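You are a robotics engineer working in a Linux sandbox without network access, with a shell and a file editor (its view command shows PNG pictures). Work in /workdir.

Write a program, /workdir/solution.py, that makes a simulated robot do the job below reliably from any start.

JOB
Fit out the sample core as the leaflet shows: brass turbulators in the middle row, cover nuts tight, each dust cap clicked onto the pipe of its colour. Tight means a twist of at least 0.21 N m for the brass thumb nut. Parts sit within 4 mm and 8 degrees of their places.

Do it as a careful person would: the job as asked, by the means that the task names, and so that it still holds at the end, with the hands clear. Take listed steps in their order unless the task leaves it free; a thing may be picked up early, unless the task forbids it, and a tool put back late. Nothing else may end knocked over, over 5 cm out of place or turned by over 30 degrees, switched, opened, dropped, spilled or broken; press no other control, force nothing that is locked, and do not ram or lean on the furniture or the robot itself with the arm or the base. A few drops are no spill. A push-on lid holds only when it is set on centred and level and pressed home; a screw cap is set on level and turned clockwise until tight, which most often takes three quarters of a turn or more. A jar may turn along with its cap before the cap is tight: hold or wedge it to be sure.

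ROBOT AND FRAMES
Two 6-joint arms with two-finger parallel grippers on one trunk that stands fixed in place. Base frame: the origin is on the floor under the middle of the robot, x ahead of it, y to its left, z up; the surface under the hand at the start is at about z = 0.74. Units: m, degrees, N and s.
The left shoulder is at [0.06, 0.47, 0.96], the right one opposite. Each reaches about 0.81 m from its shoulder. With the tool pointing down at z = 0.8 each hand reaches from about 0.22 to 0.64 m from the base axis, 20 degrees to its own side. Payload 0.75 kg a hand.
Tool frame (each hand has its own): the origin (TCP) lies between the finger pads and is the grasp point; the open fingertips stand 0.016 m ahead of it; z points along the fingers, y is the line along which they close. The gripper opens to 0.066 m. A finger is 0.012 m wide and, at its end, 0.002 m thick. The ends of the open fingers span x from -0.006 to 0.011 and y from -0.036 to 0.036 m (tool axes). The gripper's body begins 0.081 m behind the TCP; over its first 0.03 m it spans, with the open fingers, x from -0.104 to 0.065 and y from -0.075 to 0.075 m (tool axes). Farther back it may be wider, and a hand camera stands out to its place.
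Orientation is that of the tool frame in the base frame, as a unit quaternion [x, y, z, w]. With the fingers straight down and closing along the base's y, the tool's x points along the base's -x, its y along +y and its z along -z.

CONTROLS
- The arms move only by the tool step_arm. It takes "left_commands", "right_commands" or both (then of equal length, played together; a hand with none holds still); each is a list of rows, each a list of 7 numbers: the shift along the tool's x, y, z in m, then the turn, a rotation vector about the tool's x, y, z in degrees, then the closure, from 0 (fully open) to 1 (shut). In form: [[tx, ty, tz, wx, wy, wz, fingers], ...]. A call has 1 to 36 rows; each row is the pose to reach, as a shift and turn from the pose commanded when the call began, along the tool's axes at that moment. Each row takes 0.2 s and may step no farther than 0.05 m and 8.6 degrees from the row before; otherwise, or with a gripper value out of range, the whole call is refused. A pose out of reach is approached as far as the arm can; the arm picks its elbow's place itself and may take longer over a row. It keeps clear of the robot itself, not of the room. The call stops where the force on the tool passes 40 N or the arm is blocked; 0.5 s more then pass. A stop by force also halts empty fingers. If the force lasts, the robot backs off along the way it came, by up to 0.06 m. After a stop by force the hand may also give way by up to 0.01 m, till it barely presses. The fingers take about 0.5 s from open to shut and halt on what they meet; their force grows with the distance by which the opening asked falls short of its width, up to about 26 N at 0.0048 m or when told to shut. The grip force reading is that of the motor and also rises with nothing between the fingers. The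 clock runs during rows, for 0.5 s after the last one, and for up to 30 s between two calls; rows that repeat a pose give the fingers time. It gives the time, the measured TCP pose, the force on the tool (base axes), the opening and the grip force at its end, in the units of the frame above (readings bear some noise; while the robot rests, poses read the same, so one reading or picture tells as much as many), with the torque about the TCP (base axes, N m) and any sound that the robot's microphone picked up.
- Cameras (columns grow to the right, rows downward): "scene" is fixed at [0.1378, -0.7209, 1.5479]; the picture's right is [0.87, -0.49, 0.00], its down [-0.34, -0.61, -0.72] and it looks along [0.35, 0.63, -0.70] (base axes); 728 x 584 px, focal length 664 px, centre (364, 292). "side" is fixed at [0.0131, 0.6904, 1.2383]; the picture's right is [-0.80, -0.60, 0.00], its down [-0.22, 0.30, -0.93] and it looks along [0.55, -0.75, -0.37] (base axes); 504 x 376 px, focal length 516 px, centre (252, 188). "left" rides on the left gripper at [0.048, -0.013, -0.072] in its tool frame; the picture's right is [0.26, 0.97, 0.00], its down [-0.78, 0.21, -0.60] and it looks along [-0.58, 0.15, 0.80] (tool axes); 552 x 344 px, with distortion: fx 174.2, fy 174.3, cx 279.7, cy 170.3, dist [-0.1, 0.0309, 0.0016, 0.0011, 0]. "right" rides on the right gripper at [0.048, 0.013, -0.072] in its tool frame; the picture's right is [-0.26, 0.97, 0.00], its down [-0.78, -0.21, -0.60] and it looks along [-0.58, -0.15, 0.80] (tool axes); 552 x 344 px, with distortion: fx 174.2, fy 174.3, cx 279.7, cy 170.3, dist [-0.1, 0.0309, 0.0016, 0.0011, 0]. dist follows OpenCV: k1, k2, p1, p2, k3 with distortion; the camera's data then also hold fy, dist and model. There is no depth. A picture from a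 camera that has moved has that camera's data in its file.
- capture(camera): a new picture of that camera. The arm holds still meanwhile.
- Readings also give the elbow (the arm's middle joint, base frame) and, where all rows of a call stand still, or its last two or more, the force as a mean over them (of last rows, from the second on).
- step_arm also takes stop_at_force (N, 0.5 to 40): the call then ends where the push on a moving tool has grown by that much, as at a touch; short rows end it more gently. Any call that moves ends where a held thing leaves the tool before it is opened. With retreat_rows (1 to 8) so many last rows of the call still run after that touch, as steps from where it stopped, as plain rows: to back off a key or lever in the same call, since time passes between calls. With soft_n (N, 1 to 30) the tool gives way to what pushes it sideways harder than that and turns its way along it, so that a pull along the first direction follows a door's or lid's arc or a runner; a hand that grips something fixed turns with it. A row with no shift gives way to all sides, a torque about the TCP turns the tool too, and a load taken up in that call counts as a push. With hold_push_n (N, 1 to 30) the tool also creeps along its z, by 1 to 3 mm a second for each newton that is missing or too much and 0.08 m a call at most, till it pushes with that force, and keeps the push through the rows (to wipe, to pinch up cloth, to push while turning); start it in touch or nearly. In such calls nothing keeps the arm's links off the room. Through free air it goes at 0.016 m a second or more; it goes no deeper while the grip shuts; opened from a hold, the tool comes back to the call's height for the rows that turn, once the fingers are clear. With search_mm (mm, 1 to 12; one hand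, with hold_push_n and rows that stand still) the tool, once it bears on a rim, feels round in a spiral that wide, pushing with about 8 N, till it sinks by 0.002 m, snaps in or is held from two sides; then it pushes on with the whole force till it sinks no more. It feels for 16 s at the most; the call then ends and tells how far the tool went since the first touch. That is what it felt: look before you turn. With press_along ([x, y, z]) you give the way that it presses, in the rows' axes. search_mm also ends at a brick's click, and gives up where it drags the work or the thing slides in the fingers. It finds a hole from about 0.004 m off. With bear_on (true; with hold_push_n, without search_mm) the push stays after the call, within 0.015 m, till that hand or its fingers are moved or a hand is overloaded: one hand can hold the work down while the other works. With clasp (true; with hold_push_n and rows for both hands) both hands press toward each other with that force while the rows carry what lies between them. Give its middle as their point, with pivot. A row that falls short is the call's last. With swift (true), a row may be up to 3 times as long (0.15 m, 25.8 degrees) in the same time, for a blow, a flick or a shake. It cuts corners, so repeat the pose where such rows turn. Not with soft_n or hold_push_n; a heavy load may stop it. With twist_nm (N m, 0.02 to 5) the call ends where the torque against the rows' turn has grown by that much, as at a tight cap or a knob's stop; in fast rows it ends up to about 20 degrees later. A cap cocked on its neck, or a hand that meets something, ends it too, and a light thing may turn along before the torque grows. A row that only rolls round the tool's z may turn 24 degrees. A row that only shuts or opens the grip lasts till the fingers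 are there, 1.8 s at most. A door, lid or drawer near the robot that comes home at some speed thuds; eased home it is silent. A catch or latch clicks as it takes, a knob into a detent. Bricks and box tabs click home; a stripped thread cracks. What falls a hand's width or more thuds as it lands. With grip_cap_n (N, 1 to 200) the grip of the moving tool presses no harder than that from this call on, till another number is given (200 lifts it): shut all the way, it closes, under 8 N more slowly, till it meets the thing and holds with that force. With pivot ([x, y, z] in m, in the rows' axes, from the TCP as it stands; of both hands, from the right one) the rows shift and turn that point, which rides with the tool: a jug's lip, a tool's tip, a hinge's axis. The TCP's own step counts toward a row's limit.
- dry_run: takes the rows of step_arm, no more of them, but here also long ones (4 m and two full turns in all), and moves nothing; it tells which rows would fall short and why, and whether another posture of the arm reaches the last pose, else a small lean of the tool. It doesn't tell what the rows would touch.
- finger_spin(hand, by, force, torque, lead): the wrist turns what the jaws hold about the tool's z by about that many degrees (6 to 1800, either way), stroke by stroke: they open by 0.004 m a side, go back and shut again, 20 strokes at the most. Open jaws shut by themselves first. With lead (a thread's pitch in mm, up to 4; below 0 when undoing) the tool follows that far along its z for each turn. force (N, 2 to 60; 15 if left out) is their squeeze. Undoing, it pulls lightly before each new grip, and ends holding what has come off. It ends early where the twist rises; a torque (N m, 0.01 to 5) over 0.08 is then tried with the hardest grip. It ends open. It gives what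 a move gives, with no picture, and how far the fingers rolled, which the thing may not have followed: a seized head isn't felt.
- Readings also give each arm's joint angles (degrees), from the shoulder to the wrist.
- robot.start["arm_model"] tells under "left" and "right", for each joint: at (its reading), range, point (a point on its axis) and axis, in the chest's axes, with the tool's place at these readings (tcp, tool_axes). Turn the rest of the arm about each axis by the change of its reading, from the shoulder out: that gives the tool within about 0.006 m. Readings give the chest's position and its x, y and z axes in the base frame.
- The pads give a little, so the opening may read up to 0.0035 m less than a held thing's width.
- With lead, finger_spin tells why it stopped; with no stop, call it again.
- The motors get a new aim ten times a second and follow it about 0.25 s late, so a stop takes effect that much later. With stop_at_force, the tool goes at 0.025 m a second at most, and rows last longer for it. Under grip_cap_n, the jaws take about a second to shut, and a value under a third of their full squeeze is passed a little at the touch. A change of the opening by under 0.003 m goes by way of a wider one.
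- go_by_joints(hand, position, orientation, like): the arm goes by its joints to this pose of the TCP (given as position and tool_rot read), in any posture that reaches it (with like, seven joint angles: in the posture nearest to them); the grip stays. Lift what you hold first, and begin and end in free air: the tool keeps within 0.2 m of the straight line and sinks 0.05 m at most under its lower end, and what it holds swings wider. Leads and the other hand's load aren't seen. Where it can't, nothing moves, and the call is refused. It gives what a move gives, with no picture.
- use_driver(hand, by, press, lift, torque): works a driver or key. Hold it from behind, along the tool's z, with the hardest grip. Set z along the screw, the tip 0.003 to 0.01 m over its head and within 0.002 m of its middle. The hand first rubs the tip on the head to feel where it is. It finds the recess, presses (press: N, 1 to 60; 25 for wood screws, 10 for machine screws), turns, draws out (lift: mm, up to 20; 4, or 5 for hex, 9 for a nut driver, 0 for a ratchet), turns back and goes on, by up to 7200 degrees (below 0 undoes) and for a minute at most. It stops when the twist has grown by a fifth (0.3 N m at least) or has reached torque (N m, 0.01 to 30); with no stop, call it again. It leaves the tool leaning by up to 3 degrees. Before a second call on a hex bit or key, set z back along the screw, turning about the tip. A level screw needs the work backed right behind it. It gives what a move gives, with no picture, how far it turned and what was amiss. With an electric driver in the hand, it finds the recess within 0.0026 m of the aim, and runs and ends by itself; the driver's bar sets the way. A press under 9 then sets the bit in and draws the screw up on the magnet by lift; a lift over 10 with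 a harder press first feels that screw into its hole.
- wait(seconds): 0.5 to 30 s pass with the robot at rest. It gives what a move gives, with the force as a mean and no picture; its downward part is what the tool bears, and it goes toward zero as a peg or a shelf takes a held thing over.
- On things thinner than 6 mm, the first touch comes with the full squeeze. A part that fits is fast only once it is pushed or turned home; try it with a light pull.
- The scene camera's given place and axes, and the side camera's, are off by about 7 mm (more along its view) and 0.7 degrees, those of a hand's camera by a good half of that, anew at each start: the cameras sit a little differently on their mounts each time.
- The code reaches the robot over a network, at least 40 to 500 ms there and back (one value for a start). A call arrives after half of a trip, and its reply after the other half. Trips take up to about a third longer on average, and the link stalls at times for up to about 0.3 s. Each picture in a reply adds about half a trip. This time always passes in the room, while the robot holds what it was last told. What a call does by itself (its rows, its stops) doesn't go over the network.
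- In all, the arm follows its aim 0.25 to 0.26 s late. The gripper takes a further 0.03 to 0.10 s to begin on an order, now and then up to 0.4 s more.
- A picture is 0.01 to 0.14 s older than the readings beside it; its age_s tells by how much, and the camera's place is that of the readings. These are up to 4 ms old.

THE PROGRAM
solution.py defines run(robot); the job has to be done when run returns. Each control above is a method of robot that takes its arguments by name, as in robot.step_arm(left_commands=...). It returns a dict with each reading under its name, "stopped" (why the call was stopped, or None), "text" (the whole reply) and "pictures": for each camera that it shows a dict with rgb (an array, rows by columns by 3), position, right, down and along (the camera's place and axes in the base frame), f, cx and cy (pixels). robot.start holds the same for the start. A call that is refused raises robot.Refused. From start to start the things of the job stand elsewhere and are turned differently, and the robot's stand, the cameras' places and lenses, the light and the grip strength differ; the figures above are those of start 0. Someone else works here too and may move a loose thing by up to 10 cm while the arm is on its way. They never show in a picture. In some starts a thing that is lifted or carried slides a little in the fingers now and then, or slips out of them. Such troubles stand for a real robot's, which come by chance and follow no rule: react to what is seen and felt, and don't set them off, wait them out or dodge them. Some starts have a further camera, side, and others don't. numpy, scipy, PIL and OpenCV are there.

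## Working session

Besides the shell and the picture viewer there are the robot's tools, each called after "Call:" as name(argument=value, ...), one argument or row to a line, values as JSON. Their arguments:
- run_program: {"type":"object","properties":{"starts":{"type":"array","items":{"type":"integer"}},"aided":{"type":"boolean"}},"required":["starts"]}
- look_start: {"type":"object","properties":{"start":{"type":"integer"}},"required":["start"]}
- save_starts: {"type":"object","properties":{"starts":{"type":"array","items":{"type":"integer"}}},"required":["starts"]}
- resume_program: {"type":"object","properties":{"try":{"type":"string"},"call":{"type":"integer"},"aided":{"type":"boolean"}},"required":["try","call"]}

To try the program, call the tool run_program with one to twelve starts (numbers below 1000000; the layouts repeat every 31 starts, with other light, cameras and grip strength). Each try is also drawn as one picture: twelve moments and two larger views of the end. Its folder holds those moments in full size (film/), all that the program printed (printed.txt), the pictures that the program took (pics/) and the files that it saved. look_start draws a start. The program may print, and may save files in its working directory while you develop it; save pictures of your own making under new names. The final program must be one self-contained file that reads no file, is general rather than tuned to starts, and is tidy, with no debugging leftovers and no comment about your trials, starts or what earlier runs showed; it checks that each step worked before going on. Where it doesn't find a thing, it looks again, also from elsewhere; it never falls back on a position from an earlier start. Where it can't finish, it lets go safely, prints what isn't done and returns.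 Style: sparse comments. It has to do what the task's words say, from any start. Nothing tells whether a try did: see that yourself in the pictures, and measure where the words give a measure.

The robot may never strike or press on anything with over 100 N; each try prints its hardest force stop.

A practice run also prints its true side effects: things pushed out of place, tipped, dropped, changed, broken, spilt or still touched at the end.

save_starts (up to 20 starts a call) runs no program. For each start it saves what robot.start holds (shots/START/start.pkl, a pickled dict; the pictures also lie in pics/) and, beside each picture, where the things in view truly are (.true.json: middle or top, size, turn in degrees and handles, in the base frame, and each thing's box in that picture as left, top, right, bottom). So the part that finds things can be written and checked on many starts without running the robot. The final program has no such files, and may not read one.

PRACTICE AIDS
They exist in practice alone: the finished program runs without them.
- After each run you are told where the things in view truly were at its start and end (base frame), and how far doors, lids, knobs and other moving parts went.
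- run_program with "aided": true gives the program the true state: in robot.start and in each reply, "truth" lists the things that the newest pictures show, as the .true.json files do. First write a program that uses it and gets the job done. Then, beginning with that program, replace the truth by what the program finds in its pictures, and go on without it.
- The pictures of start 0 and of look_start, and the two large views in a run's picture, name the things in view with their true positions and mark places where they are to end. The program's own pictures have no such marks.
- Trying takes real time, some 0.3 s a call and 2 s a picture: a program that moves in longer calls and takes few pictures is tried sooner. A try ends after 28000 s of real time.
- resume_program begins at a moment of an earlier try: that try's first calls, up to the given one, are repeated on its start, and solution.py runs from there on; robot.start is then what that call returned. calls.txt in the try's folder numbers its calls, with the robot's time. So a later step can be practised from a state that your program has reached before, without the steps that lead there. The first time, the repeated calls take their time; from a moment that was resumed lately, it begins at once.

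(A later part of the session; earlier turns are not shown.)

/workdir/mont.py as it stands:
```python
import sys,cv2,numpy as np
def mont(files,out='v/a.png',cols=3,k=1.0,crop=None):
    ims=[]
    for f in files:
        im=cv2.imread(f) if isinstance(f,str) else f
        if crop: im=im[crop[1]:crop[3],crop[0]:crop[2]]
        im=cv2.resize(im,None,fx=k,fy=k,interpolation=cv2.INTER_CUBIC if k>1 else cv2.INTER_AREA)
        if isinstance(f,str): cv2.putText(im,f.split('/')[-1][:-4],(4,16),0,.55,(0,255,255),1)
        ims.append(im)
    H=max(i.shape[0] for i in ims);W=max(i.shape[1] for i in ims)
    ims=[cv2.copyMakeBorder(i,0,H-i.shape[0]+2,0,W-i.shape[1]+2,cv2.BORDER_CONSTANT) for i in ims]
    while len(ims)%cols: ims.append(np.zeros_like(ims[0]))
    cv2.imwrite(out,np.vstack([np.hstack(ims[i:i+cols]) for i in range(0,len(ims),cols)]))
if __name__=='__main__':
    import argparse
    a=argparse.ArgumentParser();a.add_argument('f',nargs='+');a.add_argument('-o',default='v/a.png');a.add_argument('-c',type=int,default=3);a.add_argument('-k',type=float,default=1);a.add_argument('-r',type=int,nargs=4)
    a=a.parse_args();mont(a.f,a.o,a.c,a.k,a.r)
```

```bash
cd /workdir; sed -n '/INHAND/,/TAB/p' runs/020_start4/log.txt | tail -14| cut -c1-170; echo; tac runs/020_start8/log.txt | sed -n '/TAB/,/INHAND/p' | tac | tail -17| cut -c1-170; python mont.py $(ls runs/020_start4/pics/*.png | tail -4|head -2) $(ls runs/020_start8/pics/*.png | tail -3|head -1) -c 3
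```

```text
[63]   mv l 4 [657.06  11.57 842.66] q [37. 64. 42. -0. 17.  1.] lag [-0.09 -0.61 -0.35 -0.94 -1.01  0.95] F [-10.    6.4   3.2] M [0.11, 0.12, -0.03] op 0.7 23.7 t 105.4
[64]   mv l 3 [658.05  10.71 831.74] q [37. 66. 41. -0. 16.  1.] lag [-0.12 -0.57 -0.43 -0.93 -1.12  0.82] F [-9.9  7.7  3.2] M [0.13, 0.16, 0.0] op 0.7 24.4 t 106.7 
[65]   mv l 3 [658.27  11.43 830.83] q [37. 66. 41. -0. 16.  1.] lag [-0.1  -0.53 -0.75 -0.61 -0.72  0.63] F [ 6.  -4.8 -0.5] M [0.1, 0.16, -0.01] op 9.9 0.0 t 108.9 
[66]   mv l 3 [657.35  11.93 846.93] q [37. 64. 41. -1. 19.  1.] lag [-0.12 -3.4  -0.42 -0.    0.05 -0.12] F [ 4.4 -2.5 -4.3] M [-0.13, -0.09, 0.04] op 9.9 0.1 t 110.2 
[67]   mv l 3 [642.31   9.1  835.25] q [39. 63. 46. -5. 17.  6.] lag [ 0.08 -3.46  0.11 -0.06 -0.38  0.12] F [12.  -9.4 -4.4] M [0.05, 0.13, 0.06] op 0.0 19.0 t 111.4 
[68]   mv l 3 [642.89   9.17 842.29] q [38. 62. 46. -4. 18.  5.] lag [-0.1  -3.16 -0.94 -0.85  0.03  0.79] F [-0.3 -0.4 -3.7] M [-0.11, -0.14, -0.05] op 0.0 18.4 t 112.7 
[69]   mv l 2 [645.27   9.7  845.88] q [38. 62. 46. -5. 18.  6.] lag [-0.06 -0.53 -1.46  0.28  0.11 -0.23] F [-6.4  5.2  0.9] M [0.16, 0.12, 0.01] op 0.0 18.6 t 113.8 
[70]   mv l 4 [644.39   8.03 834.68] q [38. 63. 45. -4. 17.  5.] lag [ 0.24 -0.67 -0.21 -1.11 -0.79  1.19] F [-9.5  7.3  2.5] M [0.15, 0.08, 0.01] op 0.0 18.8 t 115.2 
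[71]   mv l 2 [644.6    7.76 833.77] q [39. 63. 45. -5. 17.  5.] lag [ 0.21 -0.67 -0.03 -0.74 -0.74  0.89] F [-6.3  5.3  2.7] M [0.1, 0.2, 0.03] op 0.0 18.4 t 116.3 
[72]   mv l 7 [651.94  19.53 829.05] q [37. 63. 46. -2. 15.  2.] lag [-0.25 -0.89 -0.52  1.18 -0.02 -1.05] F [-3.1  2.6  1.7] M [0.02, 0.0, 0.01] op 0.0 18.8 t 118.3 
[73]   mv l 2 [653.72  20.42 830.75] q [37. 63. 46. -2. 16.  2.] lag [-0.28 -0.69 -0.64  1.78  0.05 -1.81] F [-10.3   8.1   1.1] M [-0.09, -0.18, -0.02] op 0.0 18.8 t 119
[74]   mv l 1 [648.59  23.37 828.44] q [37. 62. 49. -2. 14.  2.] lag [ 0.06 -2.13 -0.95  0.94  0.07 -0.95] F [12.2 -8.1 -1.4] M [0.09, 0.11, 0.01] op 0.0 18.8 t 120.4 
[75]   mv l 6 [648.82  23.1  873.6 ] q [37. 58. 47. -2. 21.  1.] lag [ 0.07 -3.83  0.34 -0.11 -0.56  0.06] F [-0.3  0.1 -3.2] M [-0.15, -0.11, -0.02] op 0.0 18.8 t 122.3 
[76] TAB 1 False 0.53 off 0.0

[83]   mv r 4 [607.03 -62.31 866.3 ] q [ 29.  50.  65.  63.  28. -79.] lag [-0.1  -0.51  0.33  1.   -0.66 -0.81] F [-0.2  0.1  3. ] M [-0.13, 0.21, 0.15] op 0.7 32.9 t 13
[84]   mv r 4 [607.2  -63.62 841.85] q [ 29.  52.  66.  69.  26. -85.] lag [-0.14 -0.58  0.18  0.06 -0.1  -0.  ] F [2.4 1.3 2.2] M [0.02, 0.05, 0.14] op 0.7 32.4 t 140.8 
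[85]   mv r 3 [604.97 -63.3  832.45] q [ 29.  53.  67.  72.  25. -88.] lag [ 0.06 -0.38 -0.12 -0.6  -0.    0.62] F [3.  1.8 2. ] M [0.03, -0.02, 0.13] op 0.7 33.3 t 142.0
[86]   mv r 3 [604.45 -63.59 830.1 ] q [ 29.  53.  67.  72.  25. -89.] lag [ 0.08 -0.57 -0.19 -0.85 -0.04  1.04] F [0.7 0.4 1.5] M [-0.02, 0.01, 0.04] op 9.8 0.0 t 143.4 
[87]   mv r 3 [603.73 -65.49 848.9 ] q [ 29.  50.  67.  66.  26. -82.] lag [ 0.04 -2.96 -0.8   0.33  0.23 -0.38] F [ 2.6  0.3 -3.8] M [0.02, -0.06, -0.11] op 9.8 0.1 t 14
[88]   mv r 12 [590.37 -62.04 850.63] q [ 40.  47.  67. -22.  22.  31.] lag [ 0.19 -0.72  0.21 -0.43 -0.48  0.44] F [0.5 0.2 1.4] M [-0.02, 0.05, -0.02] op 0.0 25.9 t 147
[89]   mv r 2 [589.53 -61.77 847.87] q [ 40.  47.  67. -23.  21.  32.] lag [ 0.1  -0.51  0.22 -0.25 -0.63  0.26] F [2.  1.4 2.2] M [-0.07, 0.14, -0.05] op 0.0 25.6 t 148.
[90]   mv r 3 [589.93 -61.77 839.12] q [ 40.  48.  68. -24.  20.  34.] lag [-0.18 -0.52 -0.02  0.5  -0.   -0.34] F [1.  1.1 1.4] M [-0.09, 0.1, -0.05] op 0.0 26.0 t 150.0
[91]   mv r 2 [589.46 -62.71 833.68] q [ 40.  49.  68. -25.  19.  35.] lag [-0.18 -0.48 -0.01  0.44 -0.23 -0.26] F [1.5 1.3 3.5] M [-0.08, 0.12, -0.08] op 0.0 25.8 t 151.
[92]   mv r 5 [597.28 -68.09 830.25] q [ 39.  50.  67. -22.  19.  31.] lag [-0.14 -0.76 -0.12 -0.5  -0.46  0.47] F [-7.  -6.   2.1] M [0.05, -0.08, 0.02] op 0.0 25.7 t 15
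[93]   mv r 2 [598.13 -69.05 830.2 ] q [ 39.  50.  67. -22.  19.  31.] lag [-0.13 -0.58 -0.51 -0.46 -0.05  0.26] F [-5.7 -4.2  1.7] M [-0.02, -0.06, 0.02] op 0.0 26.0 t 1
[94]   mv r 2 [598.8  -69.53 830.19] q [ 39.  50.  67. -21.  19.  31.] lag [-0.09 -0.45 -0.76 -0.44  0.08  0.25] F [-7.6 -5.2  2.6] M [0.01, 0.0, 0.0] op 0.0 26.4 t 154.8
[95]   mv r 2 [599.13 -69.66 830.22] q [ 39.  50.  67. -22.  19.  31.] lag [ 0.17 -0.37 -0.92  0.    0.06 -0.23] F [-7.3 -7.2  2. ] M [0.15, -0.05, 0.06] op 0.0 25.9 t 15
[96]   mv r 1 [598.5  -69.86 830.43] q [ 39.  49.  67. -23.  19.  32.] lag [ 0.33 -2.54  0.38 -0.38  0.02  0.7 ] F [ 9.3  7.3 -1.2] M [0.0, -0.03, -0.02] op 0.0 25.9 t 15
[97]   mv r 6 [595.   -69.7  881.07] q [ 39.  44.  67. -17.  25.  25.] lag [ 0.2  -2.49 -1.58  0.12  0.48 -0.31] F [ 0.   1.  -3.4] M [0.07, -0.12, 0.04] op 0.0 25.8 t 15
[98] TAB 2 False 0.30 off 0.0
[98] TAB 2 False 0.49 off 0.0
```

View /workdir/v/a.png

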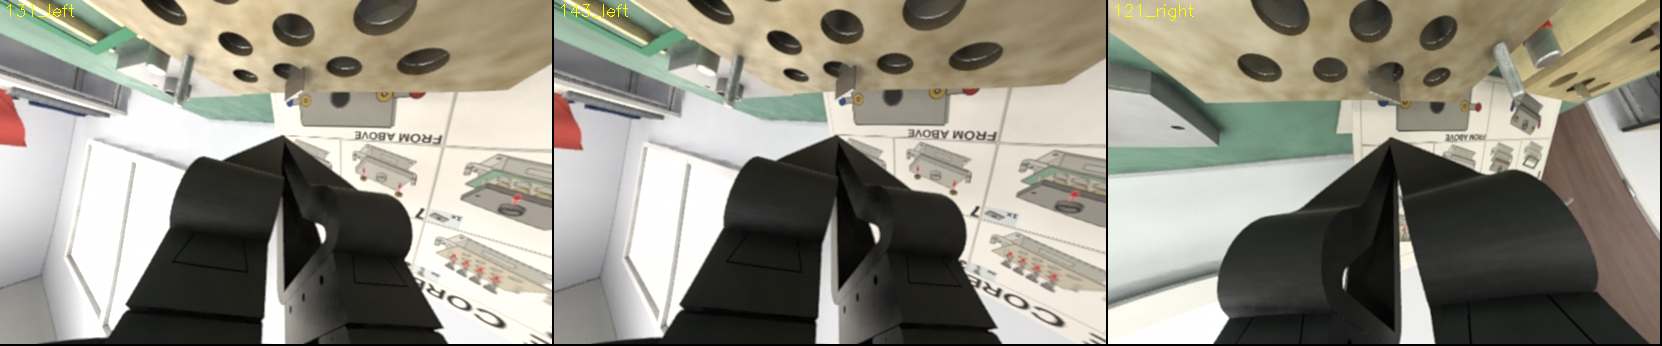

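```bash
cd /workdir && wc -l src/*.py && cat src/a_geo.py src/b_view.py
```

```text
  102 src/a_geo.py
  262 src/b_view.py
  127 src/c_parts.py
  289 src/d_arm.py
  127 src/e_bench.py
  241 src/f_turb.py
 1148 total
"""Fits out the sample core: turbulators, gasket, cover, thumb nuts and dust caps.

The joints are soft and the readings are off, so every grasp and every seating is steered by
the hand's camera: edge models of the parts are fitted to its pictures.
"""
import functools

import cv2
import numpy as np
from scipy.spatial.transform import Rotation

MM = 1e-3
DEG = np.pi / 180
X, Y, Z = np.eye(3)


class Trouble(Exception):
    """A step did not work out."""


# ---------------------------------------------------------------- frames

def rot(w):
    return cv2.Rodrigues(np.asarray(w, float))[0]


def rotvec(R):
    return Rotation.from_matrix(R).as_rotvec()


def squared_up(M):
    u, _, v = np.linalg.svd(np.asarray(M, float))
    return u @ v


def frame(p=(0, 0, 0), R=np.eye(3)):
    T = np.eye(4)
    T[:3, :3], T[:3, 3] = R, p
    return T


def flat(p, yaw=0.0):
    return frame(p, rot(Z * yaw))


def inv(T):
    return frame(-T[:3, :3].T @ T[:3, 3], T[:3, :3].T)


def put(T, P):
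    return np.asarray(P, float) @ T[:3, :3].T + T[:3, 3]


def twist(x):
    return frame(x[:3], rot(x[3:]))


def untwist(T):
    return np.r_[T[:3, 3], rotvec(T[:3, :3])]


def shifted(T, d):
    return frame(T[:3, 3] + d, T[:3, :3])


def yaw_of(T):
    return np.arctan2(T[1, 0], T[0, 0])


def levelled(T):
    return flat(T[:3, 3], yaw_of(T))


def tilt_of(T):
    return np.arccos(np.clip(T[2, 2], -1, 1))


def wrap(a, period=2 * np.pi):
    return (a + period / 2) % period - period / 2


def unit(v):
    return v / np.maximum(np.linalg.norm(v, axis=-1, keepdims=True), 1e-12)


def norm(v):
    return float(np.linalg.norm(v))


def heading(a):
    return np.array([np.cos(a), np.sin(a), 0.0])


def leaning(azimuth, lean):
    """Tool axes: fingers down, leaning toward the azimuth, closing level, camera underneath."""
    return rot(Z * azimuth) @ rot(-Y * lean) @ np.diag([-1.0, 1, -1])


def sigmas(shift, turn):
    return np.r_[np.ones(3) * shift, np.ones(3) * turn]


# ---------------------------------------------------------------- pictures and edge fitting

LIGHT, WARM, GREEN, RED, BLUE, YELLOW, ANY = range(7)
HUES = np.array([[0.3, 0.4, 0.3], [1.0, -0.6, -0.4], [-1.0, 1.0, 0.0], [1.0, -1.0, 0.0],
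                 [-0.5, -0.5, 1.0], [0.7, 0.3, -1.0]], np.float32)


def logs(light):
    return np.log(light + 0.006) / 2.2


class View:
    """One picture, with its lens and its camera's place: as read, and as best known."""

    def __init__(self, pic):
        self.rgb = np.ascontiguousarray(pic["rgb"])
        self.read = frame(pic["position"], squared_up(np.transpose([pic["right"], pic["down"], pic["along"]])))
        self.pose = self.read
        self.f = np.array([pic["f"], pic.get("fy", pic["f"])], float)
        self.c = np.array([pic["cx"], pic["cy"]], float) - 0.5
        self.dist = np.array(pic.get("dist", np.zeros(5)), float)
        self.size = np.array(self.rgb.shape[1::-1])
        self.hidden = np.zeros(self.rgb.shape[:2], np.uint8)
        self.light = (self.rgb.astype(np.float32) / 255) ** 2.2
        self.softened = logs(cv2.GaussianBlur(self.light, (0, 0), 0.6))

    def project(self, P):
        z = np.maximum(P[..., 2], 1e-3)
        x, y = np.clip(P[..., 0] / z, -3, 3), np.clip(P[..., 1] / z, -3, 3)
        k1, k2, p1, p2, k3 = self.dist
        r = x * x + y * y
        g = 1 + r * (k1 + r * (k2 + r * k3))
        bent = np.stack([x * g + 2 * p1 * x * y + p2 * (r + 2 * x * x),
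                         y * g + p1 * (r + 2 * y * y) + 2 * p2 * x * y], -1)
        return bent * self.f + self.c

    def rays(self, uv):
        K = np.array([[self.f[0], 0, self.c[0]], [0, self.f[1], self.c[1]], [0, 0, 1]])
        uv = np.asarray(uv, float)
        n = cv2.undistortPointsIter(uv.reshape(-1, 1, 2), K, self.dist, None, None, (3, 40, 1e-8))
        return np.concatenate([n.reshape(uv.shape), np.ones(uv.shape[:-1] + (1,))], -1)

    def sees(self, uv, margin=3):
        inside = np.all((uv > margin) & (uv < self.size - 1 - margin), -1)
        i = np.clip(np.rint(uv).astype(int), 0, self.size - 1)
        return inside & (self.hidden[i[..., 1], i[..., 0]] == 0)

    def hide(self, P, margin=1):
        """Marks as hidden what lies behind the hull of these points (camera frame)."""
        uv = np.clip(self.project(P[P[:, 2] > 2 * MM]), -2000, 2000)
        if len(uv) > 2:
            hull = cv2.convexHull(np.rint(uv * 8).astype(np.int32))
            cv2.fillConvexPoly(self.hidden, hull, 1, shift=3)
            cv2.polylines(self.hidden, [hull], True, 1, 2 * margin + 1, shift=3)

    def sample(self, uv, picture=None):
        m = uv.reshape(len(uv), -1, 2).astype(np.float32)
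        got = cv2.remap(self.light if picture is None else picture, m, None, cv2.INTER_LINEAR,
                        borderMode=cv2.BORDER_REPLICATE)
        return got.reshape(uv.shape[:-1] + (3,))

    def plan_view(self, T, half, step):
        """The plane z = 0 of T (in the camera's frame) seen square on; rows run along its x."""
        xs, ys = (np.arange(-h, h + step / 2, step) for h in half)
        grid = np.stack(np.broadcast_arrays(xs[:, None], ys[None, :], 0.0), -1)
        uv = self.project(put(T, grid))
        return self.sample(uv), self.sees(uv, 1), grid


class Edges:
    """Points on a model's outlines, each with its tangent, its outward side and the hue that falls there."""

    def __init__(self):
        self.parts = []

    def add(self, P, tangent, out, hue, fall, tag=0):
        n = len(P)
        if n:
            self.parts.append(np.column_stack([P, np.broadcast_to(tangent, (n, 3)), np.broadcast_to(out, (n, 3)),
                                               np.full(n, hue), np.full(n, fall), np.full(n, tag)]))

    def line(self, a, b, out, hue, fall, step=5 * MM, tag=0):
        a, b = np.asarray(a, float), np.asarray(b, float)
        n = max(2, int(norm(b - a) / step))
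        self.add(a + (np.arange(n)[:, None] + 0.5) / n * (b - a), unit(b - a), out, hue, fall, tag)

    def circle(self, centre, radius, hue, fall, n=20, facing=None, tag=0):
        a = (np.arange(n) + 0.5) * 2 * np.pi / n
        out = np.column_stack([np.cos(a), np.sin(a), np.zeros(n)])
        if facing is not None:
            out = out[out @ unit(facing * (X + Y)) > 0.15]
        self.add(np.asarray(centre) + radius * out, np.cross(Z, out), out, hue, fall, tag)

    def flanks(self, eye, foot, height, radius, hue, fall, step=2 * MM, tag=0):
        """The two sides of an upright cylinder as seen from the eye."""
        to_eye = (eye - foot) * (X + Y)
        if norm(to_eye) > 1.5 * radius:
            for sign in (-1, 1):
                out = rot(Z * sign * np.arccos(radius / norm(to_eye))) @ unit(to_eye)
                self.line(foot + radius * out, foot + radius * out + height * Z, out, hue, fall, step, tag)

    def drum(self, eye, foot, height, radius, hue, fall, n=36, tag=0):
        """The whole outline of an upright cylinder seen from above."""
        foot = np.asarray(foot, float)
        if norm((eye - foot)[:2]) < radius:
            return self.circle(foot + height * Z, radius, hue, fall, n, tag=tag)
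        self.circle(foot + height * Z, radius, hue, fall, n, foot - eye, tag)
        self.circle(foot, radius, hue, fall, n, eye - foot, tag)
        self.flanks(eye, foot, height, radius, hue, fall, tag=tag)

    def slab(self, eye, half, low, high, hue, fall, step=5 * MM, window=False, tag=0):
        """The outline of a flat box, or of a window in one, seen from above."""
        for out, along, d, w in ((X, Y, *half), (-X, Y, *half), (Y, X, *half[::-1]), (-Y, X, *half[::-1])):
            near = (eye @ out > d) != window
            mid = d * out + (low if near else high) * Z
            ends = (w - 2 * MM) * along
            self.line(mid - ends, mid + ends, -out if window else out, hue, fall, step, tag)

    def done(self):
        e = np.vstack(self.parts)
        self.P, self.tangent, self.out = e[:, :3], e[:, 3:6], e[:, 6:9]
        self.hue, self.fall, self.tag = e[:, 9].astype(int), e[:, 10], e[:, 11].astype(int)
        return self


class Fit:
    """A model's pose in the camera's frame, and how much of its outline was found."""

    def __init__(self, T, found, shown, tag, rms, cov):
        self.T, self.found, self.shown, self.tag, self.rms, self.cov = T, found, shown, tag, rms, cov
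        self.count = int(found.sum())
        self.share = self.count / max(int(shown.sum()), 1)


def edges_of(model, T):
    return model(inv(T)[:3, 3]).done()


def find_edges(view, T, e, reach):
    """Looks across each model edge for the nearest fitting step in its hue."""
    P = put(T, e.P)
    uv = view.project(P)
    along = unit(view.project(P + 1e-4 * e.tangent @ T[:3, :3].T) - uv)
    across = np.column_stack([-along[:, 1], along[:, 0]])
    across *= np.sign(np.sum(across * (view.project(P + 1e-4 * e.out @ T[:3, :3].T) - uv), 1))[:, None]
    shown = view.sees(uv) & view.sees(uv + 1.5 * across) & view.sees(uv - 1.5 * across) & (P[:, 2] > 0.01)
    s = np.arange(-np.ceil(reach) - 4, np.ceil(reach) + 4.1, 0.5)
    line = uv[:, None] + s[:, None] * across[:, None]
    light = sum(view.sample(line + k * along[:, None]) for k in (-0.8, 0, 0.8)) / 3
    hue = np.einsum("nsc,nc->ns", logs(light), HUES[e.hue])
    drop = np.zeros_like(hue)
    drop[:, 3:-3] = (hue[:, :-6] + hue[:, 1:-5] + hue[:, 2:-4] - hue[:, 4:-2] - hue[:, 5:-1] - hue[:, 6:]) / 3
    drop /= e.fall[:, None]
    peak = (drop >= np.roll(drop, 1, 1)) & (drop > np.roll(drop, -1, 1)) & (drop > 0.2) & (np.abs(s) < reach + 1)
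    merit = np.minimum(drop, 1.0) * np.exp(-0.5 * (s / (0.8 * reach)) ** 2) * peak
    k, rows = merit.argmax(1), np.arange(len(P))
    offset = s[k]
    for _ in range(2):  # the edge lies where the light is halfway between that of its two sides
        mid = np.rint((offset - s[0]) / 0.5).astype(int)
        near = light[rows[:, None], np.clip(mid[:, None] + np.arange(-5, 6), 0, len(s) - 1)]
        a, b = near[:, :2].mean(1), near[:, -2:].mean(1)
        w = HUES[e.hue] / ((a + b) / 2 + 0.006)
        span = np.sum((a - b) * w, 1)
        part = np.einsum("nsc,nc->ns", near[:, 2:-2] - b[:, None], w) / np.where(abs(span) > 1e-3, span, 1)[:, None]
        offset = np.clip(s[0] + 0.5 * (mid + np.clip(part, 0, 1).sum(1) - 3.5), s[k] - 1.5, s[k] + 1.5)
    found = shown & (merit[rows, k] > 0) & view.sees(uv + offset[:, None] * across)
    return uv + offset[:, None] * across, across, np.minimum(drop[rows, k], 1.0) * found, shown


def refine(view, model, T, sigma, reaches=(5, 3, 2, 1.5), prior=None):
    """Gauss-Newton fit of a model's pose to the edges in a picture; sigma is how well the prior is known."""
    prior = T if prior is None else prior
    sigma = np.maximum(sigma, 1e-7)
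    for reach in reaches:
        e = edges_of(model, T)
        target, across, strength, shown = find_edges(view, T, e, reach)
        for scale in (0.5 * reach, 0.3 * reach, 0.25 * reach):
            uv = view.project(put(T, e.P))
            miss = np.sum((target - uv) * across, 1)
            J = np.column_stack([np.sum((view.project(put(T @ twist(d), e.P)) - uv) * across, 1) / 1e-6
                                 for d in np.eye(6) * 1e-6])
            w = strength / (1 + (miss / scale) ** 2) ** 2 / (0.5 + 0.5 * scale) ** 2
            H = J.T @ (J * w[:, None]) + np.diag(sigma ** -2.0)
            T = T @ twist(np.linalg.solve(H, J.T @ (w * miss) + untwist(inv(T) @ prior) / sigma ** 2))
    miss = np.sum((target - view.project(put(T, e.P))) * across, 1)
    found = (strength > 0.25) & (np.abs(miss) < 0.9)
    rms = float(np.sqrt(np.mean(miss[found] ** 2))) if found.any() else 9.0
    return Fit(T, found, shown, e.tag, rms, np.linalg.inv(H))


def contrast(view, e, T, moves, gap, pick=slice(None)):
    """How well each of a model's edge points lies on an edge of the picture, for many moves of a pose."""
    P = np.stack([e.P[pick] - gap * e.out[pick], e.P[pick] + gap * e.out[pick]]).reshape(-1, 3)
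    R = T[:3, :3] @ Rotation.from_rotvec(moves[:, 3:]).as_matrix()
    Q = P.astype(np.float32) @ R.transpose(0, 2, 1).astype(np.float32) + put(T, moves[:, :3])[:, None]
    uv = view.project(Q).reshape(len(moves), 2, -1, 2)
    value = view.sample(uv, view.softened)
    step = value[:, 0] - value[:, 1]
    if e.hue[0] == ANY:
        gain = np.tanh(np.linalg.norm(step @ HUES[:3].T * (1, 2, 2), axis=-1) / e.fall[pick])
    else:
        gain = np.clip(np.sum(step * HUES[e.hue[pick]], -1) / e.fall[pick], -0.5, 1)
    return np.where(view.sees(uv, 1).all(1), gain, 0.25)


def search(view, model, T, draw, gap=2.5 * MM, count=700, rounds=5):
    """Coarse search: poses drawn about T are bred toward the best contrast across the model's edges."""
    rng = np.random.default_rng(0)
    e = edges_of(model, T)
    uv = view.project(put(T, e.P))
    pick = np.flatnonzero(np.all((uv > -40) & (uv < view.size + 40), 1))
    if len(pick) < 8:
        return T
    pick = rng.permutation(pick)[:140]
    z = rng.normal(size=(3 * count, draw.shape[1]))
    z[0] = 0
    for k in range(rounds):
        score = contrast(view, e, T, z @ draw.T, gap, pick).sum(1) - 0.5 * np.sum(z * z, 1)
        best = z[np.argsort(-score)[:max(3, 24 >> k)]]
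        z = best[rng.integers(len(best), size=count)] + rng.normal(size=(count, z.shape[1])) * 0.3 * 0.62 ** k
        z[:len(best)] = best
    return T @ twist(draw @ best[0])


def match(view, model, T, sigma, gap, count=300):
    """The best pose near T for a model whose edges may have any hue, and how clear its outline is there."""
    T = search(view, model, T, np.diag(sigma), gap, count)
    return T, float(contrast(view, edges_of(model, T), T, np.zeros((1, 6)), gap).mean())


def spread(T, sigma, swing):
    """Columns that span where a thing may appear: its own doubt, and the camera's swinging about the hand."""
    R, p = T[:3, :3], T[:3, 3] - 0.09 * Z
    return np.column_stack([np.diag(sigma)] + [swing * np.r_[R.T @ np.cross(a, p), R.T @ a] for a in np.eye(3)])


def scan(view, model, centre, half, yaws, gap=4 * MM, step=2.5 * MM, keep=4):
    """Slides a flat model over a level patch of the room and gives its likeliest places."""
    pad = int(0.14 / step)
    light, seen, grid = view.plan_view(inv(view.pose) @ frame(centre), np.add(half, pad * step), step)
    hues = logs(cv2.GaussianBlur(light, (0, 0), 0.8)) @ HUES.T
    hues[~seen] = np.nan
    hues = np.ascontiguousarray(hues.transpose(2, 0, 1))
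    rows, cols = np.subtract(seen.shape, 2 * pad)
    best, turn = np.full((rows, cols), -1e9), np.zeros((rows, cols))
    for yaw in yaws:
        e = edges_of(model, flat(-Z, yaw))
        pick = np.flatnonzero(np.abs(e.P[:, 2]) < 5 * MM)
        score = np.zeros((rows, cols), np.float32)
        for n in pick[::1 + len(pick) // 110]:
            (a, b), (c, d) = (pad + np.rint(put(flat(0, yaw), e.P[n] + g * e.out[n])[:2] / step).astype(int)
                              for g in (-gap, gap))
            gain = (hues[e.hue[n], a:a + rows, b:b + cols] - hues[e.hue[n], c:c + rows, d:d + cols]) / e.fall[n]
            score += np.nan_to_num(np.clip(gain, -0.5, 1), nan=0.1)
        turn[score > best] = yaw
        best = np.maximum(best, score)
    places = []
    for _ in range(keep):
        i, j = np.unravel_index(best.argmax(), best.shape)
        places.append(flat(centre + grid[i + pad, j + pad], turn[i, j]))
        best[max(i - 5, 0):i + 6, max(j - 5, 0):j + 6] = -1e9
    return places
```

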